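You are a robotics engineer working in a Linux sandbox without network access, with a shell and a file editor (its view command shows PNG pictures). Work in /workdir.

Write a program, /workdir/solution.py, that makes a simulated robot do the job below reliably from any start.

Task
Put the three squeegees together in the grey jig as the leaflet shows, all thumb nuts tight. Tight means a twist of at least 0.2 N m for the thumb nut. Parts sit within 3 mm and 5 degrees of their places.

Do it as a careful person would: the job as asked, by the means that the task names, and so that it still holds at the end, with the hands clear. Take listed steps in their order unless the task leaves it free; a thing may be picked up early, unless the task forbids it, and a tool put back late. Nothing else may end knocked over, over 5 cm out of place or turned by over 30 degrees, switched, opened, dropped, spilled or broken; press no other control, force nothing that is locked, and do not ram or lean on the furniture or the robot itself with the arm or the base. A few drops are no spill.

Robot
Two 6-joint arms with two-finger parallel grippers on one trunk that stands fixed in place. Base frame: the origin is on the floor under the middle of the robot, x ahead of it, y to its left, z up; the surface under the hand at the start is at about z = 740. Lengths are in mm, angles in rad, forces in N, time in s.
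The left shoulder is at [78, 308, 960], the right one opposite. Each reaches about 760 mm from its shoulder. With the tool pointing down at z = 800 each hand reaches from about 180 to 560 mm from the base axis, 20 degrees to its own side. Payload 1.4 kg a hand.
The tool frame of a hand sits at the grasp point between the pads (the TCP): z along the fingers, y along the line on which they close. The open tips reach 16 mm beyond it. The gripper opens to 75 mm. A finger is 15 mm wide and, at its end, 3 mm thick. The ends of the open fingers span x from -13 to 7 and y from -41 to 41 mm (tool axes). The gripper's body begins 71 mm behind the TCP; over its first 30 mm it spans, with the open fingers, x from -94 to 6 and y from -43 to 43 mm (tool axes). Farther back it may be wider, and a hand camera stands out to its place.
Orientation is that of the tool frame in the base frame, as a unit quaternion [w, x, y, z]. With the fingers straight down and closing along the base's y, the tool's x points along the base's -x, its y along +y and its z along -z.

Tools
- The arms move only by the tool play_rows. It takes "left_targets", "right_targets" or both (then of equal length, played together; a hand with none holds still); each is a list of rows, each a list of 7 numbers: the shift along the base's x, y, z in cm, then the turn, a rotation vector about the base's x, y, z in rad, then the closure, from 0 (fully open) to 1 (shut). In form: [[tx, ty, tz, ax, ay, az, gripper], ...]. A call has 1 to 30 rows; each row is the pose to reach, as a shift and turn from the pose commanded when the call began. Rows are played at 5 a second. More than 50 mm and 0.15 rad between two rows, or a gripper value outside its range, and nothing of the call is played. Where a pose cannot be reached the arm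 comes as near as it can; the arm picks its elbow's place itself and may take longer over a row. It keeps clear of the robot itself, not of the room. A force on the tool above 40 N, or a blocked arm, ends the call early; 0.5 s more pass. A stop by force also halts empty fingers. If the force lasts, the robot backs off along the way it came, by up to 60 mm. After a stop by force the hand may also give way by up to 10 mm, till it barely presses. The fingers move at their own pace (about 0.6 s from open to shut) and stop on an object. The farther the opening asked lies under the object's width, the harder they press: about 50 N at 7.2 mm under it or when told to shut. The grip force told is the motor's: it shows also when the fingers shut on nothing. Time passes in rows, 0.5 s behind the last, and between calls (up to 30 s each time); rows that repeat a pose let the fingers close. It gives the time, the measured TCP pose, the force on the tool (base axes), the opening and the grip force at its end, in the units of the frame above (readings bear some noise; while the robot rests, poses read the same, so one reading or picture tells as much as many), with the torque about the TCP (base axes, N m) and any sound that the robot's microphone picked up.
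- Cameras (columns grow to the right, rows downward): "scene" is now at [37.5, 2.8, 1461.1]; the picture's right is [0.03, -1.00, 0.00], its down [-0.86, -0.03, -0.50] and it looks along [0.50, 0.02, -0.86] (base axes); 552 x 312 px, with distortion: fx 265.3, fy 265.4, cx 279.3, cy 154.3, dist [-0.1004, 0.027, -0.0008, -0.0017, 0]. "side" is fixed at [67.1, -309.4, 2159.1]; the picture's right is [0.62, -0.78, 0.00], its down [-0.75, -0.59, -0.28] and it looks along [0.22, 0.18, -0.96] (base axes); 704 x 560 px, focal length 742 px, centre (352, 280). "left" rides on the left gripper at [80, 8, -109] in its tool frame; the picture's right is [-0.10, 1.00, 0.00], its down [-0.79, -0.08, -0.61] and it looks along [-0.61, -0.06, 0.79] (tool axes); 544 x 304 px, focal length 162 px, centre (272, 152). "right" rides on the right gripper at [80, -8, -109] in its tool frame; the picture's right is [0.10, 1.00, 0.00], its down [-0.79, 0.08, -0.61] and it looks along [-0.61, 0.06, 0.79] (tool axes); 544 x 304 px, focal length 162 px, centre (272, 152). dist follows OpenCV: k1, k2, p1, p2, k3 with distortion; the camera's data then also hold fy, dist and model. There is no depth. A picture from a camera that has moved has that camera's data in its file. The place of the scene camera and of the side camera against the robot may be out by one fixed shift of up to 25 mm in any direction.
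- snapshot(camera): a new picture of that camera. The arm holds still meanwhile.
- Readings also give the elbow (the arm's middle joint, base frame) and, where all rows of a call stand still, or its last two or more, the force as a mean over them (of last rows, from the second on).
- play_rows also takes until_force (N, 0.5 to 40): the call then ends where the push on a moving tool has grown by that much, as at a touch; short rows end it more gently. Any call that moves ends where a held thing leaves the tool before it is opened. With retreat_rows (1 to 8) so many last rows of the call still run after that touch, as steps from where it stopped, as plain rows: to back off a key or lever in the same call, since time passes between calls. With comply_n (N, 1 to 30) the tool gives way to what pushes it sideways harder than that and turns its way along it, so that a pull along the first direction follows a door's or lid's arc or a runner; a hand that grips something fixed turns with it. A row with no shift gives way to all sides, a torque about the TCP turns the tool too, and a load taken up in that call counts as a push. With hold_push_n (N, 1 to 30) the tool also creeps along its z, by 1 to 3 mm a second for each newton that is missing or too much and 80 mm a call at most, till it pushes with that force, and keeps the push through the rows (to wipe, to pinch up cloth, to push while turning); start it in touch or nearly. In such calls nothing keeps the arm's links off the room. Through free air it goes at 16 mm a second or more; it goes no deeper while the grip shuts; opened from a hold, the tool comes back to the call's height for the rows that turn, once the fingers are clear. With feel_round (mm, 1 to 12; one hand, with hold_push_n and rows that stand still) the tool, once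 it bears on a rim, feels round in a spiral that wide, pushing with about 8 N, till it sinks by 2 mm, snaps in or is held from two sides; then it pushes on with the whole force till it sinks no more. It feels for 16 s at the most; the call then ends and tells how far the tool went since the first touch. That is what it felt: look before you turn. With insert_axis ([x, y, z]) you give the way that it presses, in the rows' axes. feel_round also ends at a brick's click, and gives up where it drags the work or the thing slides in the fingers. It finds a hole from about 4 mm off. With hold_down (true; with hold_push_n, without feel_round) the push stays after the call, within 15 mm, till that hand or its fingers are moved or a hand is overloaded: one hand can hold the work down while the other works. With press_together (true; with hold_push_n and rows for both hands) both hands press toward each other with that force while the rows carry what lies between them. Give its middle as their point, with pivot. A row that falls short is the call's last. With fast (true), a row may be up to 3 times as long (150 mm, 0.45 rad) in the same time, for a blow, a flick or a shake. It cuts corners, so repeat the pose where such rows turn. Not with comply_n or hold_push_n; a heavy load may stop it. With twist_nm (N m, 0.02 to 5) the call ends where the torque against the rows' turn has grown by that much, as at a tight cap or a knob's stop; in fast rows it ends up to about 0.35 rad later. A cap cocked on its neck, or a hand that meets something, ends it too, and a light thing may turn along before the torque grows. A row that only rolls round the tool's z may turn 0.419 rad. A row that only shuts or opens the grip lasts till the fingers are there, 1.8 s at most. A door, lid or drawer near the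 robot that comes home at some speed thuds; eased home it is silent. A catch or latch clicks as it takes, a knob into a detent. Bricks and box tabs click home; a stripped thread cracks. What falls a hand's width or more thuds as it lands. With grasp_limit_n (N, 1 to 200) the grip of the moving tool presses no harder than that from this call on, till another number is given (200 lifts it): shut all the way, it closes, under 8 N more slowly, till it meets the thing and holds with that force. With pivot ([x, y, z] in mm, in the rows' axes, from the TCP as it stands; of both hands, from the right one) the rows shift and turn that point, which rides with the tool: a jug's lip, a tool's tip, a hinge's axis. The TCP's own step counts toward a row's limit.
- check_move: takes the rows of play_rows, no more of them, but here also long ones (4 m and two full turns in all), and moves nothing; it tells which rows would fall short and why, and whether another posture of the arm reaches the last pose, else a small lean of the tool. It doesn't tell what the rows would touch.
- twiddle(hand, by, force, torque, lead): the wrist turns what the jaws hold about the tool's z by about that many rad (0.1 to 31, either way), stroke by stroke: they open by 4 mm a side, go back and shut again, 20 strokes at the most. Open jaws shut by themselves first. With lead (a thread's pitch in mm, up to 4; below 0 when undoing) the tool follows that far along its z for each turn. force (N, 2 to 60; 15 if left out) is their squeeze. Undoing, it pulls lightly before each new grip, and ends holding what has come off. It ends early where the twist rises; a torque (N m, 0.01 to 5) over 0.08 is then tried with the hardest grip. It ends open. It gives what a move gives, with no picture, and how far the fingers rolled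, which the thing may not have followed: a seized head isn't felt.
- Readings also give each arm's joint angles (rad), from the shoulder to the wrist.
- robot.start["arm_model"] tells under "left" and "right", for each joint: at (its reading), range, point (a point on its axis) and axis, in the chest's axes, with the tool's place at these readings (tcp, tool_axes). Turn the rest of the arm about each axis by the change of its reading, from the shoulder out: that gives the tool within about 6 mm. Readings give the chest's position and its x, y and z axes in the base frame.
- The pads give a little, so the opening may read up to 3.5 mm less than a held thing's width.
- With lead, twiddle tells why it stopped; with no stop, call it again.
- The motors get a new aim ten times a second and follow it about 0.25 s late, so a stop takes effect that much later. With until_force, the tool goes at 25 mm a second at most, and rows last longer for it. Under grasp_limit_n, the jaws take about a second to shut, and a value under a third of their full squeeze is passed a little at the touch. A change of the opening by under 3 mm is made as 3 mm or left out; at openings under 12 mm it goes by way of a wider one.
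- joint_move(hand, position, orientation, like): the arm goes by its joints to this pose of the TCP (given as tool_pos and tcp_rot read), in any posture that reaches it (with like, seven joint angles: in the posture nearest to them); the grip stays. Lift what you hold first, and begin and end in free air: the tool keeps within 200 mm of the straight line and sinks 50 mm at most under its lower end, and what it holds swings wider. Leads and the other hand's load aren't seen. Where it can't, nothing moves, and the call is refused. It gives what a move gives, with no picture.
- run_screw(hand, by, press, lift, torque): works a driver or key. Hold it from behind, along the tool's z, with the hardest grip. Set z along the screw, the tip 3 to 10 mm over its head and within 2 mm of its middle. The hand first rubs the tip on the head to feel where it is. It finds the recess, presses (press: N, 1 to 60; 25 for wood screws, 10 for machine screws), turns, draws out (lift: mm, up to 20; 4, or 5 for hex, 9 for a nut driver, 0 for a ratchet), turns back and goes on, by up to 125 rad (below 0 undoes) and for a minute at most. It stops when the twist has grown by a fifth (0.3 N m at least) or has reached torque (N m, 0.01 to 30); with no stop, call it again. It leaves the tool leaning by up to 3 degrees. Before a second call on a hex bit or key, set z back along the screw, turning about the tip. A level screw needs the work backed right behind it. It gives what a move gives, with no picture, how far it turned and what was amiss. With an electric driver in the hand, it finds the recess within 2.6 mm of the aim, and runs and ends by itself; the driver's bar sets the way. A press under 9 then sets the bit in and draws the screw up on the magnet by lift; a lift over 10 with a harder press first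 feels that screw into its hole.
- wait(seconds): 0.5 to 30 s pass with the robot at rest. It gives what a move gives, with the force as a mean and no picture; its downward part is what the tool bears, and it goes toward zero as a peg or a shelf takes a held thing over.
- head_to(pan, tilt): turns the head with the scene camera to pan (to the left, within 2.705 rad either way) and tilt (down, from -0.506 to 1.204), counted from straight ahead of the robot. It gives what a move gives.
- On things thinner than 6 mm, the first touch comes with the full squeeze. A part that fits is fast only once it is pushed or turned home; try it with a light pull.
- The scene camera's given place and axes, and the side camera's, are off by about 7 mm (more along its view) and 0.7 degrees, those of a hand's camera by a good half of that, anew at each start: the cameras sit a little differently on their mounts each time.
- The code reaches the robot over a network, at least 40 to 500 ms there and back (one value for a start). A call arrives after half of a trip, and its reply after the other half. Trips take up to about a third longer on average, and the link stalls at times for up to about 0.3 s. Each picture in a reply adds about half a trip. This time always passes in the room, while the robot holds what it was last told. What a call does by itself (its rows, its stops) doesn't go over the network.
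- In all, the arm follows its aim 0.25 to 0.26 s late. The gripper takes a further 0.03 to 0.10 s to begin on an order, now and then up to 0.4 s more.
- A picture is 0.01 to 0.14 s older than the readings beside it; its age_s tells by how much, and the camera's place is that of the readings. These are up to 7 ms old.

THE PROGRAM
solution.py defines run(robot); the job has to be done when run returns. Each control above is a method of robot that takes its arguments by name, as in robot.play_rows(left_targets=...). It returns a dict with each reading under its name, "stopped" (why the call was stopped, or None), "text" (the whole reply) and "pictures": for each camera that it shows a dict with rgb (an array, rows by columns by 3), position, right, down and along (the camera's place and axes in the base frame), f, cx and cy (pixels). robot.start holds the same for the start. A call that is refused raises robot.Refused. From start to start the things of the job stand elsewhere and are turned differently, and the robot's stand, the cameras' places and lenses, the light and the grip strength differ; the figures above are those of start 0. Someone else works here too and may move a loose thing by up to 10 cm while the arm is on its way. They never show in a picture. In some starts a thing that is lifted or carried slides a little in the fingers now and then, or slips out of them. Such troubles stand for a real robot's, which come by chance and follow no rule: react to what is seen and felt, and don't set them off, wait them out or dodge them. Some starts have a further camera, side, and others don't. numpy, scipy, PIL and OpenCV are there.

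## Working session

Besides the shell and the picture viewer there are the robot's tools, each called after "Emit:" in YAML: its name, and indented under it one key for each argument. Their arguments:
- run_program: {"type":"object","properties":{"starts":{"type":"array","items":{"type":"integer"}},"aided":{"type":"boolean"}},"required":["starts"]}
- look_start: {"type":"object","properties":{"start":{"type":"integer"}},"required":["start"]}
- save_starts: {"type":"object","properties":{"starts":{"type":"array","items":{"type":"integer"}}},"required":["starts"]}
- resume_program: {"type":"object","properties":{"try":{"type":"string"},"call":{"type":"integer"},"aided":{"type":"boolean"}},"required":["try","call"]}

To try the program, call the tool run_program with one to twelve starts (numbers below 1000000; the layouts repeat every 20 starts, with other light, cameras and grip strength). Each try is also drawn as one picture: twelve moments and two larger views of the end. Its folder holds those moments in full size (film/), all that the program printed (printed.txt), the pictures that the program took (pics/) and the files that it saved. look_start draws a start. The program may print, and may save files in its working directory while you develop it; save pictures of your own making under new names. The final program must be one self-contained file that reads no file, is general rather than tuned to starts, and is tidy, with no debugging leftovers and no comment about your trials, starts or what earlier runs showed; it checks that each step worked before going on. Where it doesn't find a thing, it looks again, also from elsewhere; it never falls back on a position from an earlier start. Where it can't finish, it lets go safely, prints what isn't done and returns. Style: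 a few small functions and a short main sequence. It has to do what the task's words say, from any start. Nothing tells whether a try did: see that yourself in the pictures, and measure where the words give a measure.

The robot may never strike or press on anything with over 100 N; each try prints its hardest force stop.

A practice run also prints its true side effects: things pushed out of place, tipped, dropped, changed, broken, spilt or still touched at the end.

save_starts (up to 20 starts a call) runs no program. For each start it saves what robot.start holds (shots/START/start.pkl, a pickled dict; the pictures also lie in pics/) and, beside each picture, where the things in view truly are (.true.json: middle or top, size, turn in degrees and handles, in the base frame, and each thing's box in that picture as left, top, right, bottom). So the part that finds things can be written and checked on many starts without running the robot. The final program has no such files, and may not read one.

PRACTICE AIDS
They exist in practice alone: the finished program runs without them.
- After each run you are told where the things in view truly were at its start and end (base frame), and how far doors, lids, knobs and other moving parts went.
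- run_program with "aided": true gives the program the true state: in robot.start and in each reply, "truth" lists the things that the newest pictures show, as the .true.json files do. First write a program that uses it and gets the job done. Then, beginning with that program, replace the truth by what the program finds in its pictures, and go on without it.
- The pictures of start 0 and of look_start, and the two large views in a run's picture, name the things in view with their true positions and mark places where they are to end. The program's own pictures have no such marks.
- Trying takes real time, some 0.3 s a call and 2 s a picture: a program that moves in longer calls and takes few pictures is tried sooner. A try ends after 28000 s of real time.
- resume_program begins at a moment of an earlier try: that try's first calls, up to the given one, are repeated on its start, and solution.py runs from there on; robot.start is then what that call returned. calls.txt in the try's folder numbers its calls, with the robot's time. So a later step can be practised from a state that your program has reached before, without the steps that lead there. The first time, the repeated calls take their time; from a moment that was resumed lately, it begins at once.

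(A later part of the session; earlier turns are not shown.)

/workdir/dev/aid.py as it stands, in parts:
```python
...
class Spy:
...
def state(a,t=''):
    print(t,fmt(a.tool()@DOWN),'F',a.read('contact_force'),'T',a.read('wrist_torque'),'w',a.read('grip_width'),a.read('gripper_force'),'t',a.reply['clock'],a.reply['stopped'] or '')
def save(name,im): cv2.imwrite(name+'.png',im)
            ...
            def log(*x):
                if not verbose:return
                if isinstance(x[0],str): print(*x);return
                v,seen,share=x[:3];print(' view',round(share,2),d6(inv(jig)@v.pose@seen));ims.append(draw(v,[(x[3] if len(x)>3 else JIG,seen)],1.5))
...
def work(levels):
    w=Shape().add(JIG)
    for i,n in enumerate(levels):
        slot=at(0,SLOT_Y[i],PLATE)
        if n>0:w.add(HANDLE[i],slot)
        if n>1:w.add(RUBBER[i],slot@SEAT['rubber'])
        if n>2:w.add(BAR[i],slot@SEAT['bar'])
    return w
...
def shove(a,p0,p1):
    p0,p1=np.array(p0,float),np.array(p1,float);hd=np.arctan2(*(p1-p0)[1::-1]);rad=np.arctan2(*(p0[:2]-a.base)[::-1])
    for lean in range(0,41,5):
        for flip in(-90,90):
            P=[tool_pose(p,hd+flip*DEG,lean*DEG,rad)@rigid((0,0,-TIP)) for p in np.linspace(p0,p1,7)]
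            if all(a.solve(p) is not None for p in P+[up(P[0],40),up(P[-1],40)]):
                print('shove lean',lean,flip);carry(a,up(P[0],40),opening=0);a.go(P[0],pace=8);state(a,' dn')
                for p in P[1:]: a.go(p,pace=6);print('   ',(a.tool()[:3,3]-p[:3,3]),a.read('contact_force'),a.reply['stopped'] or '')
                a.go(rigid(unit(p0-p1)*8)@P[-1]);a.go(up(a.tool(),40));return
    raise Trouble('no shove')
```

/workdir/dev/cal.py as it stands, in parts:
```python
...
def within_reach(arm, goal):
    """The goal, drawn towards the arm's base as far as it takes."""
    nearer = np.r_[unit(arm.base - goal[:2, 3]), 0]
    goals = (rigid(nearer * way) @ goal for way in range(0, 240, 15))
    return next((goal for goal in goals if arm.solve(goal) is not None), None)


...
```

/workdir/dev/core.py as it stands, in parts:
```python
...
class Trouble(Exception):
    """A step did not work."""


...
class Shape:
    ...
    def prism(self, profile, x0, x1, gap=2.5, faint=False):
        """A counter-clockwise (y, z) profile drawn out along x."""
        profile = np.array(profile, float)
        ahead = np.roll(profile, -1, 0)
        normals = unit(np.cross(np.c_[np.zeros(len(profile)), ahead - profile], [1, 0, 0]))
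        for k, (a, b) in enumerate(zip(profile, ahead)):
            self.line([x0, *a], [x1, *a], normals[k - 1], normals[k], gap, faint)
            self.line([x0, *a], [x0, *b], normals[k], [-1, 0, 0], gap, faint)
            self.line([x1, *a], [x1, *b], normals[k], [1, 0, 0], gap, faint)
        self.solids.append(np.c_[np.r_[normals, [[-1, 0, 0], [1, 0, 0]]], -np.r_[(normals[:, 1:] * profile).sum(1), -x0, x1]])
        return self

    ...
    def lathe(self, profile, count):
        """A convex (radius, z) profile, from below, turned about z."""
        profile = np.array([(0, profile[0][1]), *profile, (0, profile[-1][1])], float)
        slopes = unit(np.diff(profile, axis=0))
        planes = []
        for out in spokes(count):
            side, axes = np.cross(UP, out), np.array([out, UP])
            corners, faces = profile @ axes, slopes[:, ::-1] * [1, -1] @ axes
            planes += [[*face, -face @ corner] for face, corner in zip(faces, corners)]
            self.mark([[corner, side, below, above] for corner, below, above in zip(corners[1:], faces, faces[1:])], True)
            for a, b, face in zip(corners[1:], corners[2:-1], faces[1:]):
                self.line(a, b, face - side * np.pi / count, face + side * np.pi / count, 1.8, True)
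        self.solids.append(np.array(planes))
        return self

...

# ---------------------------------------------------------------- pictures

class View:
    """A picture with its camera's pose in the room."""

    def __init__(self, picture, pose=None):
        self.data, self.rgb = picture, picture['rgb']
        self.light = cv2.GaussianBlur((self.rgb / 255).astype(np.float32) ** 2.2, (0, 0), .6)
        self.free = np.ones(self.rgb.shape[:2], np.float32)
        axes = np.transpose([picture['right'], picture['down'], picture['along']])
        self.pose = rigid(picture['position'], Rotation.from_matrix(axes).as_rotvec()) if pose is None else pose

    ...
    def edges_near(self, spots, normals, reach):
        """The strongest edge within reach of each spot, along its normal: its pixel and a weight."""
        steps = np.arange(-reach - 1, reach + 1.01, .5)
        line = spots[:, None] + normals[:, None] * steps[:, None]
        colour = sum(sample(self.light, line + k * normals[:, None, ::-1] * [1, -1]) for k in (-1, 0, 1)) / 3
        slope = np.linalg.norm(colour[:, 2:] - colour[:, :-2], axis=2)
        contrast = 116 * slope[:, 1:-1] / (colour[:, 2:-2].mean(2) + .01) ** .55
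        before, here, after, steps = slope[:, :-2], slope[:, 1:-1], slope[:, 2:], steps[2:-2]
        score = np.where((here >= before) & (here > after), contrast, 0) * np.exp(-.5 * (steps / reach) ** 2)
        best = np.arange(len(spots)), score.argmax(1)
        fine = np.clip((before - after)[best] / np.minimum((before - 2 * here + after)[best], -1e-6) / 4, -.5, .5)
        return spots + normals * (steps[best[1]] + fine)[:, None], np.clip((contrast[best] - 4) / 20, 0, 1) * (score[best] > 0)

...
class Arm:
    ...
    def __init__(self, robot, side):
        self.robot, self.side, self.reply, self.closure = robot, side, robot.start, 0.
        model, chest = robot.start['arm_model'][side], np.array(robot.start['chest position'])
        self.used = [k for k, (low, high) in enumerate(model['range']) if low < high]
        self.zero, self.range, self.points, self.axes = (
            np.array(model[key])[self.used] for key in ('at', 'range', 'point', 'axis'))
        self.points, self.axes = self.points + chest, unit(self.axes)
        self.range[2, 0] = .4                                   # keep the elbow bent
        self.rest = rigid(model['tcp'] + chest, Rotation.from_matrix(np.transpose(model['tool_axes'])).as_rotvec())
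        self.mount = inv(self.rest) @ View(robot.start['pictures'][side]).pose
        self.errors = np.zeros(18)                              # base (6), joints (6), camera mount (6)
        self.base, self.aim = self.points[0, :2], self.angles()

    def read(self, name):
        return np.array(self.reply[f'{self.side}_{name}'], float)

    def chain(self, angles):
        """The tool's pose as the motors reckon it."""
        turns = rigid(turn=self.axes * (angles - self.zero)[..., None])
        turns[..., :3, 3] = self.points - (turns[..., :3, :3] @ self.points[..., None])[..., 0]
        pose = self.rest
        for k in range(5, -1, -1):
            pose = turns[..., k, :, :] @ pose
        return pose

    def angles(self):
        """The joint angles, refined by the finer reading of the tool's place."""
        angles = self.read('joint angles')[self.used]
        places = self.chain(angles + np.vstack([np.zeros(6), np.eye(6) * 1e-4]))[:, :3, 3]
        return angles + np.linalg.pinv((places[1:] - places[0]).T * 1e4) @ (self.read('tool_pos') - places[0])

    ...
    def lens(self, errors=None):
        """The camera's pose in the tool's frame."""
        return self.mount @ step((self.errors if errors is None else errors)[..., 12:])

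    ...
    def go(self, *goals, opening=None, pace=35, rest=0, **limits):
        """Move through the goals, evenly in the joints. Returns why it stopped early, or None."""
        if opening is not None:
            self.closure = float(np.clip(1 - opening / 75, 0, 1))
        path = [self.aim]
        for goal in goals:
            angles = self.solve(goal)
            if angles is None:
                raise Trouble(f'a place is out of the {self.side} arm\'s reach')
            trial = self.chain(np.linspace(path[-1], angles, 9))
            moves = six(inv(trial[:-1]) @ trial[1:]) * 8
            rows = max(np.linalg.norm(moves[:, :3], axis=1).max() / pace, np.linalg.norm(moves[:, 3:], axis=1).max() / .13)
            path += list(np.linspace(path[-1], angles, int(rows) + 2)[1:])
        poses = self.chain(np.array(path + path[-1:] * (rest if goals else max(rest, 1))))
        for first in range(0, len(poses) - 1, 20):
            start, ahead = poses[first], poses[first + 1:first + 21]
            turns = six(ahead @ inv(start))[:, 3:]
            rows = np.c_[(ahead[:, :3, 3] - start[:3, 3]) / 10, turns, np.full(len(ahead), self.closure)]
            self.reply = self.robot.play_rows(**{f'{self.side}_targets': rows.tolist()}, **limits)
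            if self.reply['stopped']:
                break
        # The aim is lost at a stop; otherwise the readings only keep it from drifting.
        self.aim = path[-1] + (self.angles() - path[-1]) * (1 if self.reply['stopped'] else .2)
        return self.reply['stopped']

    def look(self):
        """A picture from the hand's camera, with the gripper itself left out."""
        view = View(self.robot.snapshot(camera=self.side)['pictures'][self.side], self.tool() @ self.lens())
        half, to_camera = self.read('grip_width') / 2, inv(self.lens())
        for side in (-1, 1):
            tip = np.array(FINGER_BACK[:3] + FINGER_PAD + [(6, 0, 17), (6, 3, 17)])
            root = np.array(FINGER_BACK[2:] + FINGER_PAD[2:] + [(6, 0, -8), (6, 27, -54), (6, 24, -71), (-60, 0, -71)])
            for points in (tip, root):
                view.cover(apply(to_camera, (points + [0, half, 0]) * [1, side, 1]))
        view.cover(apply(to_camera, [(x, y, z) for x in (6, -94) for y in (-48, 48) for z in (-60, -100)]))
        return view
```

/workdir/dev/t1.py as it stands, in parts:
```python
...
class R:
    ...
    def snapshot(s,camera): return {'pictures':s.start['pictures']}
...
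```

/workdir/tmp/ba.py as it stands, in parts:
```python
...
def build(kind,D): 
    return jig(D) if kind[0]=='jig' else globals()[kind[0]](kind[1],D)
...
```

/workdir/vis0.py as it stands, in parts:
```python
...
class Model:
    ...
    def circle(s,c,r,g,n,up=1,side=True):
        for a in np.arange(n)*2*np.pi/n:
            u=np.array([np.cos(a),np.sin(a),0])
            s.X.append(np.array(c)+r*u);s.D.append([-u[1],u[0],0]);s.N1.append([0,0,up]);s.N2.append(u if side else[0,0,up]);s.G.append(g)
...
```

```bash
cd /workdir; cat > src/a_core.py <<'E'
"""Puts three squeegees together in the jig: handles, rubbers, clamp bars, thumb nuts. Lengths in mm, angles in rad."""
from dataclasses import dataclass

import cv2
import numpy as np
from numpy.linalg import inv, norm
from scipy.optimize import least_squares
from scipy.spatial.transform import Rotation

DEG = np.pi / 180
UP = np.array([0, 0, 1.])
TABLE, MAT, RAILS = 740, 749, 757           # heights in the room
TIP = 16                                    # the fingertips reach so far beyond the TCP


class Trouble(Exception):
    """A step did not work."""


# ---------------------------------------------------------------- rigid poses

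def rigid(shift=(0, 0, 0), turn=(0, 0, 0)):
    shift, turn = np.broadcast_arrays(np.array(shift, float), np.array(turn, float))
    pose = np.zeros(shift.shape[:-1] + (4, 4))
    pose[..., :3, :3] = Rotation.from_rotvec(turn.reshape(-1, 3)).as_matrix().reshape(pose[..., :3, :3].shape)
    pose[..., :3, 3], pose[..., 3, 3] = shift, 1
    return pose


def at(x=0, y=0, z=0, yaw=0):
    return rigid(np.stack(np.broadcast_arrays(x, y, z), -1), np.multiply.outer(yaw, UP))


def from_six(numbers):
    return rigid(numbers[..., :3], numbers[..., 3:])


def six(pose):
    """A pose as its shift and its rotation vector."""
    turn = Rotation.from_matrix(pose[..., :3, :3].reshape(-1, 3, 3)).as_rotvec()
    return np.concatenate([pose[..., :3, 3], turn.reshape(pose.shape[:-2] + (3,))], -1)


def apply(pose, points):
    shift = pose[:3, 3] if pose.ndim == 2 else pose[..., None, :3, 3]
    return np.asarray(points) @ np.swapaxes(pose[..., :3, :3], -1, -2) + shift


def heading(vector):
    return np.arctan2(vector[..., 1], vector[..., 0])


def yaw_of(pose):
    return heading(pose[..., 0])


def tilt_of(pose):
    return np.arccos(np.clip(pose[..., 2, 2], -1, 1))


def unit(vector):
    return vector / (norm(vector, axis=-1, keepdims=True) + 1e-9)


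def grid(*axes):
    return np.stack(np.meshgrid(*axes, indexing='ij'), -1).reshape(-1, len(axes))


DOWN = rigid(turn=(0, np.pi, 0))
NUDGES = np.vstack([np.zeros(6), np.eye(6) * 1e-4])


# ---------------------------------------------------------------- shapes

class Shape:
    """Points on a thing's edges, and its convex solids. An edge point is a place, a direction and the normals of
    the two faces that meet there; faint ones only show where they are part of the outline."""

    def __init__(self):
        self.edges, self.faint, self.solids = np.zeros((0, 4, 3)), np.zeros(0, bool), []

    def mark(self, rows, faint=False):
        self.edges = np.concatenate([self.edges, np.reshape(rows, (-1, 4, 3))])
        self.faint = np.concatenate([self.faint, np.broadcast_to(faint, len(rows))])
        return self

    def line(self, a, b, face1, face2, gap=2.5, faint=False):
        a, b = np.array(a, float), np.array(b, float)
        places = np.linspace(a, b, int(norm(b - a) / gap) + 2)[1:-1]
        return self.mark([[place, unit(b - a), face1, face2] for place in places], faint)

    def prism(self, profile, x0, x1, gap=2.5, faint=False):
        """A counter-clockwise (y, z) profile drawn out along x."""
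        profile = np.array(profile, float)
        ahead = np.roll(profile, -1, 0)
        normals = unit(np.cross(np.c_[np.zeros(len(profile)), ahead - profile], [1, 0, 0]))
        for k, (a, b) in enumerate(zip(profile, ahead)):
            self.line([x0, *a], [x1, *a], normals[k - 1], normals[k], gap, faint)
            self.line([x0, *a], [x0, *b], normals[k], [-1, 0, 0], gap, faint)
            self.line([x1, *a], [x1, *b], normals[k], [1, 0, 0], gap, faint)
        sides = np.c_[normals, -(normals[:, 1:] * profile).sum(1)]
        self.solids.append(np.r_[sides, [[-1, 0, 0, x0], [1, 0, 0, -x1]]])
        return self

    def slab(self, half_x, half_y, height, gap=2.5):
        return self.prism([(-half_y, 0), (half_y, 0), (half_y, height), (-half_y, height)], -half_x, half_x, gap)

    def hole(self, centre, radius):
        return self.mark([[centre + radius * out, np.cross(UP, out), UP, -out] for out in spokes(16)])

    def lathe(self, profile, count):
        """A convex (radius, z) profile, from below, turned about z."""
        profile = np.array([(0, profile[0][1]), *profile, (0, profile[-1][1])], float)
        slopes, planes = unit(np.diff(profile, axis=0)), []
        for out in spokes(count):
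            side, axes = np.cross(UP, out), np.array([out, UP])
            corners, faces = profile @ axes, slopes[:, ::-1] * [1, -1] @ axes
            planes += [[*face, -face @ corner] for face, corner in zip(faces, corners)]
            self.mark([[corner, side, *pair] for corner, *pair in zip(corners[1:], faces, faces[1:])], True)
            for a, b, face in zip(corners[1:], corners[2:-1], faces[1:]):
                self.line(a, b, face - side * np.pi / count, face + side * np.pi / count, 1.8, True)
        self.solids.append(np.array(planes))
        return self

    def add(self, other, pose=np.eye(4)):
        self.solids = self.solids + [planes @ inv(pose) for planes in other.solids]
        moved = other.edges @ pose[:3, :3].T
        moved[:, 0] += pose[:3, 3]
        return self.mark(moved, other.faint)

    def hides(self, eye, points):
        hidden = np.zeros(len(points), bool)
        for planes in self.solids:
            start, slope = planes @ [*eye, 1] + .15, (points - eye) @ planes[:, :3].T + 1e-9
            cut = -start / slope
            hidden |= np.where(slope < 0, cut, 0).max(1) < np.where(slope > 0, cut, 1).min(1)
        return hidden


def spokes(count):
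    return at(yaw=np.arange(count) * 2 * np.pi / count)[:, :3, 0]


# In the frames of the jig and its parts, x runs along the squeegees, y to their backs and z up from the underside.
LENGTHS, SLOT_Y, STUD_X, STUD_Y, STUD_TOP = (100, 150, 200), (-90, 5, 100), (30, 50, 70), -15, 34
PLATE, SLOT_HALF = 16, 28.5


def jig_shape():
    jig = Shape().slab(129.2, 149.35, PLATE, 5)
    top = jig.edges[:, 0, 2] == PLATE
    jig.edges, jig.faint = jig.edges[top], jig.faint[top]
    wall = Shape().prism([(0, 0), (8, 0), (8, 8), (2, 8), (0, 6.3)], -28, 0, 2.6, True)
    for length, y in zip(LENGTHS, SLOT_Y):
        for quarter in range(4):
            along, across = (length / 2 + .5, SLOT_HALF)[::1 - 2 * (quarter % 2)]
            for end in (along + 8, 20 - along):
                jig.add(wall, at(0, y, PLATE, quarter * np.pi / 2) @ at(end, across))
    return jig


def handle_shape(size):
    half, ridge = LENGTHS[size] / 2, [(28, 0), (28, 15), (23, 20), (-2, 20)]
    handle = Shape().prism([(-28, 0), *ridge, (-2, 8), (-28, 8)], -half, half)
    handle.solids = Shape().slab(half, 28, 8).prism([(-2, 0), *ridge], -half, half).solids
    stud = Shape().lathe([(3, 8), (3, STUD_TOP - .6), (2.4, STUD_TOP)], 16)
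    return handle.add(stud, at(-STUD_X[size], STUD_Y)).add(stud, at(STUD_X[size], STUD_Y))


def strip_shape(size, width, thickness, hole_y):
    strip = Shape().slab(LENGTHS[size] / 2, width / 2, thickness)
    for x in (-STUD_X[size], STUD_X[size]):
        strip.hole(np.array([x, hole_y, thickness]), 3.3)
    return strip


def nut_shape():
    return Shape().lathe([(8, 0), (8, 6)], 24).lathe([(13, 6), (13, 15), (12, 16)], 40).hole(UP * 16, 3.1)


FINGER_BACK = [(5.74, 3, 14), (5.95, 4.52, 5), (5.24, 7.2, -8), (6.55, 11.18, -22), (6.13, 17.69, -36)]
FINGER_PAD = [(-5.24, 0, 15), (-18.3, 0, 0), (-30.96, 0, -20)]


def finger_shape(opening):
    fingers = Shape()
    for side in (-1, 1):
        for chain in (FINGER_BACK, FINGER_PAD, [(5, 0, 16.8), (5, 3, 16.8)], [(4.5, 0, 15.35), (-5.5, 0, 15.35)]):
            points = (np.array(chain) + [0, opening / 2, 0]) * [1, side, 1]
            for a, b in zip(points, points[1:]):
                fingers.line(a, b, [1, 0, -1], [-1, 0, 1], 2)
    return fingers


# ---------------------------------------------------------------- pictures

def sample(image, spots):
    if not spots.size:
        return np.zeros(spots.shape[:-1] + image.shape[2:])
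    return cv2.remap(image, spots.astype(np.float32), None, cv2.INTER_LINEAR)


class View:
    """A picture with its camera's pose in the room."""

    def __init__(self, picture, pose=None):
        self.data, self.rgb = picture, picture['rgb'].astype(np.float32)
        self.light = cv2.GaussianBlur((self.rgb / 255) ** 2.2, (0, 0), .6)
        self.free = np.ones(self.rgb.shape[:2], np.float32)
        axes = np.transpose([picture['right'], picture['down'], picture['along']])
        self.pose = rigid(picture['position'], Rotation.from_matrix(axes).as_rotvec()) if pose is None else pose

    def pixels(self, points):
        """Where points of the room lie in the picture."""
        data, local = self.data, (points - self.pose[:3, 3]) @ self.pose[:3, :3]
        x, y = (local[..., k] / np.maximum(local[..., 2], 1) for k in (0, 1))
        if 'dist' in data:
            k1, k2, p1, p2, k3 = data['dist']
            r = np.minimum(x * x + y * y, 3)
            gain = 1 + k1 * r + k2 * r ** 2 + k3 * r ** 3
            x, y = x * gain + 2 * p1 * x * y + p2 * (r + 2 * x * x), y * gain + p1 * (r + 2 * y * y) + 2 * p2 * x * y
        return np.stack([data['f'] * x + data['cx'] - .5, data.get('fy', data['f']) * y + data['cy'] - .5], -1)

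    def cover(self, points):
        """Leave out the part of the picture that these points span."""
        hull = cv2.convexHull(np.round(self.pixels(points)).astype(np.int32))
        cv2.fillConvexPoly(self.free, hull, 0)
        cv2.polylines(self.free, [hull], True, 0, 5)

    def outline(self, shape, pose):
        """The shape's edge points that show at this pose, with their pixels and their normals in the picture."""
        points, along, face1, face2 = shape.edges.transpose(1, 0, 2)
        eye, spots = apply(inv(pose), self.pose[:3, 3]), self.pixels(apply(pose, points))
        front1, front2 = (((eye - points) * face).sum(1) > 0 for face in (face1, face2))
        clear = sample(self.free, spots[None])[0] > .99
        shown = np.flatnonzero(np.where(shape.faint, front1 ^ front2, front1 | front2) & clear)
        shown = shown[~shape.hides(eye, points[shown])]
        tangent = unit(self.pixels(apply(pose, points[shown] + .1 * along[shown])) - spots[shown])
        return points[shown], spots[shown], tangent[:, ::-1] * [1, -1]

    def edges_near(self, spots, normals, reach):
        """The strongest edge within reach of each spot, along its normal: its pixel and a weight."""
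        steps = np.arange(-reach - 1, reach + 1.01, .5)
        line = spots[:, None] + normals[:, None] * steps[:, None]
        colour = sum(sample(self.light, line + k * normals[:, None, ::-1] * [1, -1]) for k in (-1, 0, 1)) / 3
        slope = norm(colour[:, 2:] - colour[:, :-2], axis=2)
        contrast = 116 * slope[:, 1:-1] / (colour[:, 2:-2].mean(2) + .01) ** .55
        before, here, after, steps = slope[:, :-2], slope[:, 1:-1], slope[:, 2:], steps[2:-2]
        score = np.where((here >= before) & (here > after), contrast, 0) * np.exp(-.5 * (steps / reach) ** 2)
        best = np.arange(len(spots)), score.argmax(1)
        fine = np.clip((before - after)[best] / np.minimum((before - 2 * here + after)[best], -1e-6) / 4, -.5, .5)
        weight = np.clip((contrast[best] - 4) / 20, 0, 1) * (score[best] > 0)
        return spots + normals * (steps[best[1]] + fine)[:, None], weight


@dataclass
class Fit:
    pose: np.ndarray
    share: float                            # of the shape's edges that were met in the pictures
    information: np.ndarray


def fit(views, shape, guess, spread, reach=5):
    """Lay the shape on the pictures' edges, from a guess that may be off by the spread and by reach pixels."""
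    change, prior = np.zeros(6), np.diag(np.array(spread, float) ** -2)
    for reach in np.geomspace(reach, 1.5, 6):
        seen = [view.outline(shape, guess @ from_six(change)) for view in views]
        if min(len(points) for points, _, _ in seen) < 12:
            return Fit(guess, 0, prior)
        found = [view.edges_near(spots, normals, reach) for view, (_, spots, normals) in zip(views, seen)]
        weight = np.concatenate([weight for _, weight in found])
        for _ in range(3):
            poses = guess @ from_six(change + NUDGES)
            miss = np.hstack([((view.pixels(apply(poses, points)) - edges) * normals).sum(-1)
                              for view, (points, _, normals), (edges, _) in zip(views, seen, found)])
            slope, trust = (miss[1:] - miss[0]) * 1e4, 4 * weight / (1 + (4 * miss[0] / reach) ** 2)
            information = (slope * trust) @ slope.T + prior
            change -= np.linalg.solve(information, (slope * trust) @ miss[0] + prior @ change)
    return Fit(guess @ from_six(change), np.mean((abs(miss[0]) < .7) & (weight > .2)), information)


def best_fit(views, shape, guesses, spread, reach=5):
    return max((fit(views, shape, guess, spread, reach) for guess in guesses), key=lambda found: found.share)


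# ---------------------------------------------------------------- arms

class Arm:
    """One arm. Its poses are true ones: the readings are corrected by the errors that its camera has shown."""

    def __init__(self, robot, side):
        self.robot, self.side, self.reply, self.closure = robot, side, robot.start, 0.
        model, chest = robot.start['arm_model'][side], np.array(robot.start['chest position'])
        self.used = [k for k, (low, high) in enumerate(model['range']) if low < high]
        self.zero, self.range, points, axes = (
            np.array(model[key])[self.used] for key in ('at', 'range', 'point', 'axis'))
        self.points, self.axes = points + chest, unit(axes)
        self.range[2, 0] = .4                                   # keep the elbow bent
        self.rest = rigid(model['tcp'] + chest, Rotation.from_matrix(np.transpose(model['tool_axes'])).as_rotvec())
        self.mount = inv(self.rest) @ View(robot.start['pictures'][side]).pose
        self.errors = np.zeros(18)                              # of the base (6), the joints (6), the camera (6)
        self.base, self.aim = self.points[0, :2], self.angles()

    def read(self, name):
        return np.array(self.reply[f'{self.side}_{name}'], float)

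    def chain(self, angles):
        """The tool's pose as the motors reckon it."""
        turns = rigid(turn=self.axes * (angles - self.zero)[..., None])
        turns[..., :3, 3] = self.points - (turns[..., :3, :3] @ self.points[..., None])[..., 0]
        pose = self.rest
        for k in range(5, -1, -1):
            pose = turns[..., k, :, :] @ pose
        return pose

    def angles(self):
        """The joint angles, refined by the finer reading of the tool's place."""
        angles = self.read('joint angles')[self.used]
        places = self.chain(angles + NUDGES)[:, :3, 3]
        return angles + np.linalg.pinv((places[1:] - places[0]).T * 1e4) @ (self.read('tool_pos') - places[0])

    def tool(self, angles=None, errors=None):
        angles, errors = self.angles() if angles is None else angles, self.errors if errors is None else errors
        shoulder = rigid(self.points[1])
        return shoulder @ from_six(errors[:6]) @ inv(shoulder) @ self.chain(angles + errors[6:12])

    def lens(self, errors=None):
        """The camera's pose in the tool's frame."""
        return self.mount @ from_six((self.errors if errors is None else errors)[12:])

    def solve(self, goals):
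        """Joint angles that bring the tool to the goals, and whether each is reached."""
        outward = heading((goals @ [-44, 0, -240, 1])[..., :2] - self.base)
        roll = (yaw_of(goals) - outward) % (2 * np.pi) - np.pi
        angles = np.stack(np.broadcast_arrays(-outward, .6, 1.4, 1., 1.57, roll), -1)
        for _ in range(12):
            miss = six(inv(goals)[..., None, :, :] @ self.tool(angles[..., None, :] + NUDGES)) * np.repeat([1, 200], 3)
            slope, miss = (miss[..., 1:, :] - miss[..., :1, :]) * 1e4, miss[..., 0, :]
            change = np.linalg.solve(slope @ np.swapaxes(slope, -1, -2) + np.eye(6), slope @ miss[..., None])[..., 0]
            change /= np.maximum(1, abs(change).max(-1, keepdims=True) / .5)
            angles = np.clip(angles - change, self.range[:, 0] + .03, self.range[:, 1] - .03)
        return angles, norm(miss, axis=-1) < .05

    def reaches(self, goals):
        return self.solve(goals)[1]

    def within_reach(self, goal):
        """The goal, drawn towards the arm's base as far as it takes."""
        goals = rigid(np.outer(np.arange(0, 240, 8), [*unit(self.base - goal[:2, 3]), 0])) @ goal
        return goals[self.reaches(goals).argmax()]

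    def go(self, *goals, opening=None, pace=35, rest=0, **limits):
        """Move through the goals, evenly in the joints, by up to pace mm a row. Tells whether it was stopped."""
        if opening is not None:
            self.closure = float(np.clip(1 - opening / 75, 0, 1))
        path = [self.aim]
        for angles, reached in zip(*self.solve(np.array(goals))) if goals else ():
            if not reached:
                raise Trouble(f"a place is out of the {self.side} arm's reach")
            trial = self.chain(np.linspace(path[-1], angles, 9))
            moves = six(inv(trial[:-1]) @ trial[1:]) * 8
            rows = max(norm(moves[:, :3], axis=1).max() / pace, norm(moves[:, 3:], axis=1).max() / .14)
            path += list(np.linspace(path[-1], angles, int(rows) + 2)[1:])
        poses = self.chain(np.array(path + path[-1:] * (rest if goals else max(rest, 1))))
        for first in range(0, len(poses) - 1, 20):
            start, ahead = poses[first], poses[first + 1:first + 21]
            shifts, turns = ahead[:, :3, 3] - start[:3, 3], six(ahead @ inv(start))[:, 3:]
            rows = np.c_[shifts / 10, turns, np.full(len(ahead), self.closure)]
            self.reply = self.robot.play_rows(**{f'{self.side}_targets': rows.tolist()}, **limits)
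            if self.reply['stopped']:
                break
        # The aim is lost at a stop; otherwise the readings only keep it from drifting.
        self.aim = path[-1] + (self.angles() - path[-1]) * (1 if self.reply['stopped'] else .2)
        return bool(self.reply['stopped'])

    def travel(self, goal, height=845, **how):
        """Up, across at a safe height and down to the goal."""
        way = self.tool(np.linspace(self.angles(), self.solve(goal)[0], 5))
        way[:, 2, 3] = np.maximum(way[:, 2, 3], height)
        return self.go(*map(self.within_reach, way), goal, **how)

    def park(self):
        self.travel(at(260, 1.6 * self.base[1], 960, .7 * np.sign(self.base[1])) @ DOWN)

    def look(self):
        """A picture from the hand's camera, with the gripper itself left out."""
        tool, half = self.tool(), self.read('grip_width') / 2
        view = View(self.robot.snapshot(camera=self.side)['pictures'][self.side], tool @ self.lens())
        tip = np.array(FINGER_BACK[:3] + FINGER_PAD + [(6, 0, 17), (6, 3, 17)])
        root = np.array(FINGER_BACK[2:] + FINGER_PAD[2:] + [(6, 0, -8), (6, 27, -54), (6, 24, -71), (-60, 0, -71)])
        for side in (-1, 1):
            for points in (tip, root):
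                view.cover(apply(tool, (points + [0, half, 0]) * [1, side, 1]))
        view.cover(apply(tool, grid((6, -94), (-48, 48), (-60, -100))))
        return view
E
cat > src/b_cal.py <<'E'


# ---------------------------------------------------------------- finding things

CELL = 2                                    # mm in a map of the table
JIG = jig_shape()
LOOSE = (30, 30, 30, .2, .2, .2)            # spreads of a pose: in any way, or for a thing that lies flat
FLAT = (20, 20, 3, .01, .01, .3)


def table_map(view, image, middle, span):
    """The image as from above, on a level through the middle: the places and their values."""
    xs, ys = (np.arange(-half, half + 1, CELL) for half in span)
    places = grid(xs, ys, [0]).reshape(len(xs), len(ys), 3) + middle
    return places, sample(image, view.pixels(places))


def stencil(boxes, yaw, size):
    """Weights, one in all, over the (x, y, half length, half width) boxes, turned by yaw."""
    steps = np.arange(-size, size + 1, CELL)
    points = apply(at(yaw=-yaw), grid(steps, steps, [0]))[:, None, :2]
    inside = np.clip((boxes[:, 2:] - abs(points - boxes[:, :2])) / CELL + .5, 0, 1).prod(2).max(1)
    return (inside / inside.sum()).reshape(len(steps), -1)


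def match(places, values, boxes, frame, yaws, count=1):
    """The poses at which the values in the boxes stand out most from those in the frame round them, with scores."""
    boxes, frame = np.array(boxes, float), np.array([frame], float)
    size = CELL * int(norm(frame[0, 2:]) / CELL + 1)
    kernels = (stencil(boxes, yaw, size) - stencil(frame, yaw, size) for yaw in yaws)
    scores = np.array([cv2.filter2D(values, -1, kernel, borderType=cv2.BORDER_CONSTANT) for kernel in kernels])
    turn, score = scores.argmax(0), scores.max(0)
    for _ in range(count):
        cell = np.unravel_index(score.argmax(), score.shape)
        yield at(*places[cell], yaws[turn[cell]]), score[cell]
        score[norm(places - places[cell], axis=2) < 22] = 0


def spot_jig(view):
    """The jig's rough pose, from the pattern of its dark brackets."""
    places, grey = table_map(view, np.log(view.rgb.mean(2) + 10), (450, 0, TABLE + PLATE + 4), (330, 400))
    dark = np.minimum(cv2.morphologyEx(grey, cv2.MORPH_BLACKHAT, np.ones((11, 11))), .5)
    corners = [(u, v, length / 2, y) for length, y in zip(LENGTHS, SLOT_Y) for u in (-1, 1) for v in (-1, 1)]
    walls = [(u * (half - 5), y + v * 32.5, 14, 4) for u, v, half, y in corners]
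    walls += [(u * (half + 4.5), y + v * 22.5, 4, 14) for u, v, half, y in corners]
    pose, _ = next(match(places, dark, walls, (0, 0, 125, 145), np.arange(0, 360, 3) * DEG))
    return fit([view], JIG, pose @ at(z=-PLATE - 4), (20, 20, .01, .001, .001, .1), 2.5)
E
cat > src/dbg.py <<'E'
import sys,pickle,time,json,glob,os
np.set_printoptions(precision=2,suppress=True,linewidth=170)
def draw(view,items,k=3,mask=False):
    rgb=np.clip(view.rgb,0,255).astype(np.uint8)
    im=cv2.resize(rgb[...,::-1],None,fx=k,fy=k,interpolation=cv2.INTER_CUBIC)
    if mask:
        cs,_=cv2.findContours((cv2.resize(view.free,None,fx=k,fy=k)<.5).astype(np.uint8),cv2.RETR_LIST,cv2.CHAIN_APPROX_NONE);cv2.drawContours(im,cs,-1,(255,255,0),1)
    for (sh,M),col in zip(items,[(0,0,255),(255,0,255),(0,255,255),(255,0,0)]*9):
        for p in view.outline(sh,M)[1]: cv2.circle(im,tuple(np.round(((p+.5)*k-.5)*8).astype(int)),7,col,-1,cv2.LINE_AA,3)
    return im
def tpose(t): return at(*(np.array(t['centre'])-[0,0,t['size'][2]/2]),t['yaw']*DEG)
def fmt(M):
    v=six(at(yaw=-yaw_of(M))@M);return '(%.1f %.1f %.1f y%.1f t%.1f %.1f)'%(*M[:3,3],yaw_of(M)/DEG,v[3]/DEG,v[4]/DEG)
def d6(M):
    v=six(M);return '[%.1f %.1f %.1f | %.1f %.1f %.1f]'%(*v[:3],*(v[3:]/DEG))
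def tile(ims,cols):
    H=max(i.shape[0] for i in ims);W=max(i.shape[1] for i in ims)
    ims=[cv2.copyMakeBorder(i,0,H-i.shape[0],0,W-i.shape[1],0) for i in ims]
    while len(ims)%cols: ims.append(np.zeros_like(ims[0]))
    return np.vstack([np.hstack(ims[r:r+cols]) for r in range(0,len(ims),cols)])
E
cat > src/load.py <<'E'
import glob as _g
for _f in sorted(_g.glob('/workdir/src/[a-e]_*.py'))+['/workdir/src/dbg.py']: exec(compile(open(_f).read(),_f,'exec'))
E
cat > tmp/t_jig.py <<'E'
exec(open('/workdir/src/load.py').read())
for i in range(0,40):
    s=pickle.load(open(f'/workdir/shots/{i}/start.pkl','rb'));v=View(s['pictures']['scene'])
    T=json.load(open(f'/workdir/shots/{i}/pics/000_side.true.json'));T=T if isinstance(T,list) else T['things']
    J=tpose([t for t in T if 'jig' in t['name']][0]);t=time.time();f=spot_jig(v)
    print(i,round(f.share,2),d6(inv(J)@f.pose),round(time.time()-t,1))
class R: start=s
a=Arm(R,'left');G=at(np.linspace(200,650,500),100,780,np.linspace(-2,2,500))@DOWN
t=time.time();ok=a.reaches(G);print(ok.mean(),time.time()-t);t=time.time();a.solve(G[200]);print(time.time()-t)
E
python3 tmp/t_jig.py
```

```text
0 0.99 [22.9 4.1 0.0 | 0.0 -0.1 -0.4] 5.4
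1 0.8 [-10.6 -2.7 0.0 | 0.0 -0.0 0.2] 5.1
2 0.94 [6.4 11.1 -0.0 | -0.0 -0.0 0.7] 5.3
3 0.99 [9.3 -6.9 0.0 | 0.0 -0.0 0.2] 5.3
4 0.86 [20.1 -9.7 -0.0 | -0.1 -0.1 0.3] 5.3
5 1.0 [-15.0 0.7 0.0 | -0.0 -0.0 -0.4] 5.1
6 1.0 [-19.8 7.0 0.0 | 0.1 0.1 0.3] 5.8
7 0.95 [1.8 29.2 0.0 | 0.2 -0.0 0.3] 5.5
8 0.98 [11.0 -10.4 0.0 | 0.1 -0.0 -0.4] 5.4
9 0.95 [-8.8 6.1 0.0 | 0.1 -0.1 0.5] 5.5
10 0.97 [-19.5 11.5 0.0 | 0.0 0.0 0.2] 5.6
11 0.98 [-8.5 -17.6 -0.0 | -0.1 -0.0 0.0] 5.2
12 0.99 [3.1 -18.4 -0.0 | -0.1 -0.0 -0.0] 6.0
13 0.99 [-4.2 13.0 0.0 | 0.1 -0.0 -0.6] 5.4
14 0.99 [-33.9 2.6 -0.0 | -0.1 0.1 0.3] 5.9
15 0.99 [7.3 -3.6 -0.0 | -0.1 0.1 -0.6] 5.2
16 0.99 [-21.8 -1.5 -0.0 | -0.1 0.0 0.0] 5.7
17 0.94 [2.4 20.7 0.0 | 0.0 -0.0 0.1] 5.2
18 0.99 [-4.1 8.2 0.0 | 0.1 -0.0 0.8] 6.0
19 0.99 [-10.0 -20.6 -0.0 | -0.1 0.1 -0.1] 5.3
20 0.74 [-18.8 11.0 0.0 | 0.1 -0.0 0.1] 5.4
21 0.99 [-2.0 13.0 0.0 | 0.1 0.0 -0.3] 5.3
22 0.77 [-1.6 25.3 0.0 | 0.2 0.1 -0.1] 5.4
23 0.9 [-10.7 15.4 0.0 | 0.2 0.0 0.5] 5.4
24 0.99 [26.6 9.2 0.0 | 0.1 -0.0 -0.5] 5.2
25 0.84 [5.0 17.5 0.0 | 0.0 -0.0 -1.0] 5.2
26 0.97 [2.1 30.3 0.0 | 0.1 -0.0 -0.8] 5.9
27 0.99 [-3.5 -9.2 0.0 | 0.1 0.0 0.3] 5.1
28 0.99 [-22.6 14.4 0.0 | 0.0 0.0 0.1] 6.0
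29 0.75 [1.5 11.4 0.0 | 0.1 -0.0 0.5] 5.2
30 0.96 [12.1 19.5 0.0 | 0.2 0.0 -0.4] 5.7
31 0.84 [-0.9 7.7 0.0 | 0.0 -0.0 0.0] 4.8
32 0.89 [17.8 -11.9 0.0 | 0.1 -0.0 -0.3] 5.8
33 0.87 [8.2 16.6 0.0 | -0.0 -0.0 -0.1] 5.0
34 0.83 [17.4 -23.8 -0.0 | -0.2 0.0 -0.9] 5.6
35 0.99 [17.2 -9.9 0.0 | 0.0 -0.1 0.2] 4.9
36 0.87 [-12.0 11.5 0.0 | 0.2 -0.0 -0.2] 5.5
37 0.72 [-3.6 -2.2 -0.0 | -0.2 -0.0 0.4] 4.8
38 0.97 [8.9 -14.8 -0.0 | -0.2 0.0 -0.3] 5.6
39 0.99 [-2.2 -3.6 0.0 | 0.1 0.0 -0.4] 4.9
0.762 0.07702898979187012
0.0018422603607177734
```

```bash
cd /workdir; python3 - <<'E'
s=open('src/b_cal.py').read()
a=s.index('def stencil');b=s.index('def spot_jig')
s=s[:a]+'''def match(places, values, boxes, frame, yaws, count=1):
    """The poses at which the values in the (x, y, half x, half y) boxes stand out most from those in the frame
    round them, each with its score."""
    size = int(np.hypot(*frame) / CELL) + 1
    steps = np.arange(-size, size + 1) * CELL
    points, stencil = grid(steps, steps)[:, None], np.zeros((len(steps), len(steps)))
    for sign, areas in ((1, np.array(boxes)), (-1, np.array([(0, 0, *frame)]))):
        inside = np.clip((areas[:, 2:] - abs(points - areas[:, :2])) / CELL + .5, 0, 1).prod(2).max(1)
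        stencil += sign * inside.reshape(stencil.shape) / inside.sum()
    turned = (cv2.warpAffine(stencil, cv2.getRotationMatrix2D((size, size), yaw / DEG, 1), stencil.shape) for yaw in yaws)
    scores = np.array([cv2.filter2D(values, -1, kernel, borderType=cv2.BORDER_CONSTANT) for kernel in turned])
    turn, score = scores.argmax(0), scores.max(0)
    for _ in range(count):
        cell = np.unravel_index(score.argmax(), score.shape)
        yield at(*places[cell], yaws[turn[cell]]), score[cell]
        score[norm(places - places[cell], axis=2) < 22] = 0


'''+s[b:].replace('(0, 0, 125, 145)','(125, 145)')
s+='''

# ---------------------------------------------------------------- calibration

ERROR_SPREAD = np.r_[25, 25, 8, .015, .015, .04, [.05] * 6, 2.3, 2.3, 4.7, [.004] * 3]
# Views of the jig: turn round it (degrees), way back from it, height, lean and the lean's turn (degrees).
CALIBRATION = ((0, 120, 960, 0, 0), (30, 80, 860, 0, 0), (70, 80, 880, 0, 0), (50, 30, 830, 20, 0),
               (20, 130, 840, 20, 90), (60, 260, 880, 15, 60), (0, 200, 870, 15, 0), (-25, 180, 930, 0, 0),
               (-50, 130, 900, 10, -90), (-85, 80, 860, 0, 0), (-70, 60, 830, 20, 0), (-45, 90, 840, 20, -90),
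               (-10, 70, 830, 0, 0))


def leaning(place, yaw, lean, towards):
    """A pose of the tool: fingers down and turned by yaw, with their tips leaning towards a heading."""
    return rigid(place, lean * np.array([np.sin(towards), -np.cos(towards), 0])) @ at(yaw=yaw) @ DOWN


def jig_guesses(view, jig):
    """Poses at which the jig would lie on the picture's edges if the camera were turned some other way."""
    turns = grid(np.arange(-13, 13, .75), np.arange(-13, 13, .75), np.arange(-6, 6.1, 1.5)) * DEG
    poses = view.pose @ rigid(turn=turns) @ inv(view.pose) @ jig
    points, _, normals = view.outline(JIG, jig)
    some = slice(None, None, len(points) // 150 + 1)
    soft, spots = cv2.GaussianBlur(np.log(view.rgb.mean(2) + 12), (0, 0), 1.3), view.pixels(apply(poses, points[some]))
    slope = sum(sample(cv2.Sobel(soft, -1, 1 - k, k) * view.free, spots) * normals[some, k] for k in (0, 1))
    scores = np.minimum(abs(slope), .7).mean(1)
    for _ in range(4):
        yield poses[scores.argmax()]
        scores[norm(turns - turns[scores.argmax()], axis=1) < 2 * DEG] = 0


def whitening(found, scatter):
    """What a miss of the found pose is multiplied by to count in standard deviations."""
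    return np.linalg.cholesky(inv(inv(found.information) + np.diag(np.square(scatter)))).T


def calibrate(arm, jig):
    """Learn the arm's errors from views of the jig and of its own fingers. Tells whether all of them agree."""
    outward, inward = heading(jig[:2, 3] - arm.base), -np.sign(arm.base[1])
    sightings, pictures, fingers = [], [], []
    arm.errors = np.zeros(18)

    def misses(errors):
        angles, seen, scale = map(np.array, zip(*sightings))
        of_jig = scale @ six(inv(arm.tool(angles, errors) @ arm.lens(errors) @ seen) @ jig)[..., None]
        of_fingers = [scale @ six(inv(arm.lens(errors) @ seen)) for seen, scale in fingers]
        return np.concatenate([errors / ERROR_SPREAD, of_jig.ravel(), *of_fingers])

    def adjust():
        result = least_squares(misses, arm.errors, x_scale=ERROR_SPREAD, loss='soft_l1', f_scale=2)
        arm.errors = result.x
        return np.sqrt(np.mean(result.fun ** 2))

    for number, (turn, back, height, lean, towards) in enumerate(CALIBRATION):
        yaw = outward - inward * turn * DEG
        place = apply(at(*jig[:2, 3], height, yaw), [-back, 0, 0])
        arm.go(arm.within_reach(leaning(place, yaw, lean * DEG, outward - inward * towards * DEG)), opening=75)
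        view = arm.look()
        pictures.append(view.rgb)
        found = best_fit([view], JIG, jig_guesses(view, jig) if len(sightings) < 4 else [jig], LOOSE, 8)
        if found.share > .6:
            sightings.append((arm.angles(), inv(view.pose) @ found.pose, whitening(found, [.7] * 3 + [.0025] * 3)))
            if adjust() > 4:
                return False
        elif number - len(sightings) > 1:
            return False
    own = View({**view.data, 'rgb': np.mean(pictures, 0)}, arm.mount)
    found = best_fit([own], finger_shape(arm.read('grip_width')), rigid(grid((-3, 3), (-3, 3), (-5, 5))),
                     (3, 3, 4, .004, .004, .004), 6)
    fingers.append((inv(arm.mount) @ found.pose, whitening(found, [.2, .2, .3] + [.003] * 3)))
    rms = adjust()
    print('cal', arm.side, len(sightings), round(rms, 2), round(found.share, 2), arm.errors[:3], arm.errors[3:12] / DEG, arm.errors[12:15])
    return rms < 2.5
'''
open('src/b_cal.py','w').write(s)
E
cat > src/x_collect.py <<'E'
def run(robot):
    arms=[Arm(robot,s) for s in('left','right')];out={}
    for a in arms:a.park()
    def scene(pan=0):
        robot.head_to(pan=pan,tilt=1.0);return View(robot.snapshot(camera='scene')['pictures']['scene'])
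    def pack(v): return dict(data=v.data,pose=v.pose,free=v.free.astype(np.uint8))
    for a in arms:
        for k in range(3):
            f=spot_jig(scene());ok=calibrate(a,f.pose);a.park();g=spot_jig(scene());print(a.side,k,ok,fmt(f.pose),fmt(g.pose),round(f.share,2))
            if ok and norm(f.pose[:3,3]-g.pose[:3,3])<6:break
    out['jig']=g.pose;out['errors']=[a.errors for a in arms]
    out['scene']=[pack(scene(p)) for p in(0,.55,-.55)]
    rep=robot.snapshot(camera='scene');T=list(rep.get('truth',[]))
    for a in arms:
        sg=np.sign(a.base[1]);out[a.side]=[]
        for h,r,z in((20,400,960),(-5,400,960),(-35,430,960),(0,430,860)):
            P=at(*a.base,z,sg*h*DEG)@at(r,0,0,-sg*80*DEG)@DOWN
            a.go(a.within_reach(P));out[a.side].append(pack(a.look()))
        a.park()
    out['truth']=robot.snapshot(camera='side' if 'side' in robot.start['pictures'] else 'scene').get('truth')
    pickle.dump(out,open('survey.pkl','wb'))
E
cat > build.sh <<'E'
#!/bin/bash
# build.sh [extra files...]
cd /workdir; cat src/[a-e]_*.py > solution.py
if [ $# -gt 0 ]; then cat src/dbg.py >> solution.py; for f in "$@"; do cat src/$f >> solution.py; done; fi
python3 -m py_compile solution.py
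E
chmod +x build.sh; ./build.sh x_collect.py; sed -i 's/range(0,40)/range(0,40,8)/' tmp/t_jig.py; python3 tmp/t_jig.py
```

```text
0 0.99 [22.9 4.1 0.0 | 0.0 -0.1 -0.4] 0.9
8 0.98 [11.0 -10.4 0.0 | 0.1 -0.0 -0.4] 0.8
16 0.99 [-21.8 -1.5 -0.0 | -0.1 0.0 0.0] 0.8
24 0.99 [26.6 9.2 0.0 | 0.1 -0.0 -0.5] 0.8
32 0.89 [17.8 -11.9 0.0 | 0.1 -0.0 -0.3] 0.8
0.762 0.06826615333557129
0.0018477439880371094
```

Emit:
run_program:
  starts: [20,21]
  aided: true

```text
start 20: the program crashed; ended at 60 s after 54 calls; force stops 0; side effects: none; picture: runs/020_start20/film.png
truly, at the start (base frame, mm): squeegee jig middle [500.0, -50.0, 752.0], turned -90.0 degrees; long squeegee handle middle [624.0, 318.0, 766.0], turned -91.0 degrees; orange squeegee rubber middle [636.0, -367.0, 760.0], turned -89.0 degrees; long clamp bar middle [433.0, -370.0, 759.0], turned -89.0 degrees; medium squeegee handle middle [527.0, 240.0, 766.0], turned -88.0 degrees; green squeegee rubber middle [568.0, -368.0, 760.0], turned -89.0 degrees; medium clamp bar middle [383.0, -370.0, 759.0], turned -89.0 degrees; short squeegee handle middle [440.0, 237.0, 766.0], turned -88.0 degrees; blue squeegee rubber middle [500.0, -369.0, 760.0], turned -89.0 degrees; short clamp bar middle [333.0, -371.0, 759.0], turned -89.0 degrees; thumb nut middle [506.0, 383.0, 748.0], turned 176.0 degrees; thumb nut middle [445.0, 371.0, 752.0], turned 81.0 degrees; thumb nut middle [312.0, 343.0, 757.0], turned 95.0 degrees; thumb nut middle [540.0, 131.0, 757.0], turned -157.0 degrees; thumb nut middle [380.0, 276.0, 757.0], turned 171.0 degrees; thumb nut middle [320.0, 298.0, 757.0], turned -5.0 degrees
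truly, at the end (base frame, mm): squeegee jig middle [500.0, -50.0, 752.0], turned -90.0 degrees; long squeegee handle middle [624.0, 318.0, 766.0], turned -91.0 degrees; orange squeegee rubber middle [636.0, -367.0, 760.0], turned -89.0 degrees; long clamp bar middle [433.0, -370.0, 759.0], turned -89.0 degrees; medium squeegee handle middle [527.0, 240.0, 766.0], turned -88.0 degrees; green squeegee rubber middle [568.0, -368.0, 760.0], turned -89.0 degrees; medium clamp bar middle [383.0, -370.0, 759.0], turned -89.0 degrees; short squeegee handle middle [440.0, 237.0, 766.0], turned -88.0 degrees; blue squeegee rubber middle [500.0, -369.0, 760.0], turned -89.0 degrees; short clamp bar middle [333.0, -371.0, 759.0], turned -89.0 degrees; thumb nut middle [506.0, 383.0, 748.0], turned 176.0 degrees; thumb nut middle [445.0, 371.0, 752.0], turned 81.0 degrees; thumb nut middle [312.0, 343.0, 757.0], turned 95.0 degrees; thumb nut middle [540.0, 131.0, 757.0], turned -157.0 degrees; thumb nut middle [380.0, 276.0, 757.0], turned 171.0 degrees; thumb nut middle [320.0, 298.0, 757.0], turned -5.0 degrees
cal left 13 0.93 1.0 [ 8.05 23.72  1.51] [ 0.95 -0.56  0.16 -0.34  0.23  0.26 -1.55 -2.59  1.25] [ 2.01 -3.38 -3.94]
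left 0 True (512.6 -31.0 740.0 y-90.2 t0.2 -0.0) (512.5 -31.0 740.0 y-90.2 t0.2 -0.0) 0.73
Traceback (most recent call last):
  File "solution.py", line 541, in run
    f=spot_jig(scene());ok=calibrate(a,f.pose);a.park();g=spot_jig(scene());print(a.side,k,ok,fmt(f.pose),fmt(g.pose),round(f.share,2))
                           ~~~~~~~~~^^^^^^^^^^
  File "solution.py", line 496, in calibrate
    arm.go(arm.within_reach(leaning(place, yaw, lean * DEG, outward - inward * towards * DEG)), opening=75)
    ~~~~~~^^^^^^^^^^^^^^^^^^^^^^^^^^^^^^^^^^^^^^^^^^^^^^^^^^^^^^^^^^^^^^^^^^^^^^^^^^^^^^^^^^^^^^^^^^^^^^^^^
  File "solution.py", line 359, in go
    raise Trouble(f"a place is out of the {self.side} arm's reach")
<run_path>.Trouble: a place is out of the right arm's reach

start 21: the program crashed; ended at 71 s after 53 calls; force stops 0; side effects: none; picture: runs/020_start21/film.png
truly, at the start (base frame, mm): squeegee jig middle [450.0, 50.0, 752.0], turned -90.0 degrees; long squeegee handle middle [576.0, 360.0, 766.0], turned -95.0 degrees; orange squeegee rubber middle [587.0, -223.0, 760.0], turned -87.0 degrees; long clamp bar middle [384.0, -235.0, 759.0], turned -87.0 degrees; medium squeegee handle middle [489.0, 367.0, 766.0], turned -95.0 degrees; green squeegee rubber middle [519.0, -227.0, 760.0], turned -87.0 degrees; medium clamp bar middle [334.0, -238.0, 759.0], turned -87.0 degrees; short squeegee handle middle [402.0, 375.0, 766.0], turned -95.0 degrees; blue squeegee rubber middle [451.0, -231.0, 760.0], turned -87.0 degrees; short clamp bar middle [284.0, -241.0, 759.0], turned -87.0 degrees; thumb nut middle [367.0, 484.0, 757.0], turned 55.0 degrees; thumb nut middle [332.0, 377.0, 757.0], turned -73.0 degrees; thumb nut middle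 [495.0, 478.0, 757.0], turned -47.0 degrees; thumb nut middle [293.0, 330.0, 757.0], turned 109.0 degrees; thumb nut middle [396.0, 257.0, 757.0], turned 120.0 degrees; thumb nut middle [347.0, 246.0, 752.0], turned 173.0 degrees
truly, at the end (base frame, mm): squeegee jig middle [450.0, 50.0, 752.0], turned -90.0 degrees; long squeegee handle middle [576.0, 360.0, 766.0], turned -95.0 degrees; orange squeegee rubber middle [587.0, -223.0, 760.0], turned -87.0 degrees; long clamp bar middle [384.0, -235.0, 759.0], turned -87.0 degrees; medium squeegee handle middle [489.0, 367.0, 766.0], turned -95.0 degrees; green squeegee rubber middle [519.0, -227.0, 760.0], turned -87.0 degrees; medium clamp bar middle [334.0, -238.0, 759.0], turned -87.0 degrees; short squeegee handle middle [402.0, 375.0, 766.0], turned -95.0 degrees; blue squeegee rubber middle [451.0, -231.0, 760.0], turned -87.0 degrees; short clamp bar middle [284.0, -241.0, 759.0], turned -87.0 degrees; thumb nut middle [367.0, 484.0, 757.0], turned 55.0 degrees; thumb nut middle [332.0, 377.0, 757.0], turned -73.0 degrees; thumb nut middle [495.0, 478.0, 757.0], turned -47.0 degrees; thumb nut middle [293.0, 330.0, 757.0], turned 109.0 degrees; thumb nut middle [396.0, 257.0, 757.0], turned 120.0 degrees; thumb nut middle [347.0, 246.0, 752.0], turned 173.0 degrees
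cal left 13 0.86 1.0 [14.55  1.46  0.55] [ 0.58 -0.67 -0.16  0.28 -0.01  0.73 -0.92  1.36 -1.41] [ 3.56  1.6  -4.29]
left 0 True (465.0 54.6 740.0 y-90.2 t0.1 0.0) (465.0 54.5 740.0 y-90.2 t0.1 0.0) 0.93
Traceback (most recent call last):
  File "solution.py", line 541, in run
    f=spot_jig(scene());ok=calibrate(a,f.pose);a.park();g=spot_jig(scene());print(a.side,k,ok,fmt(f.pose),fmt(g.pose),round(f.share,2))
                           ~~~~~~~~~^^^^^^^^^^
  File "solution.py", line 496, in calibrate
    arm.go(arm.within_reach(leaning(place, yaw, lean * DEG, outward - inward * towards * DEG)), opening=75)
    ~~~~~~^^^^^^^^^^^^^^^^^^^^^^^^^^^^^^^^^^^^^^^^^^^^^^^^^^^^^^^^^^^^^^^^^^^^^^^^^^^^^^^^^^^^^^^^^^^^^^^^^
  File "solution.py", line 359, in go
    raise Trouble(f"a place is out of the {self.side} arm's reach")
<run_path>.Trouble: a place is out of the right arm's reach
```

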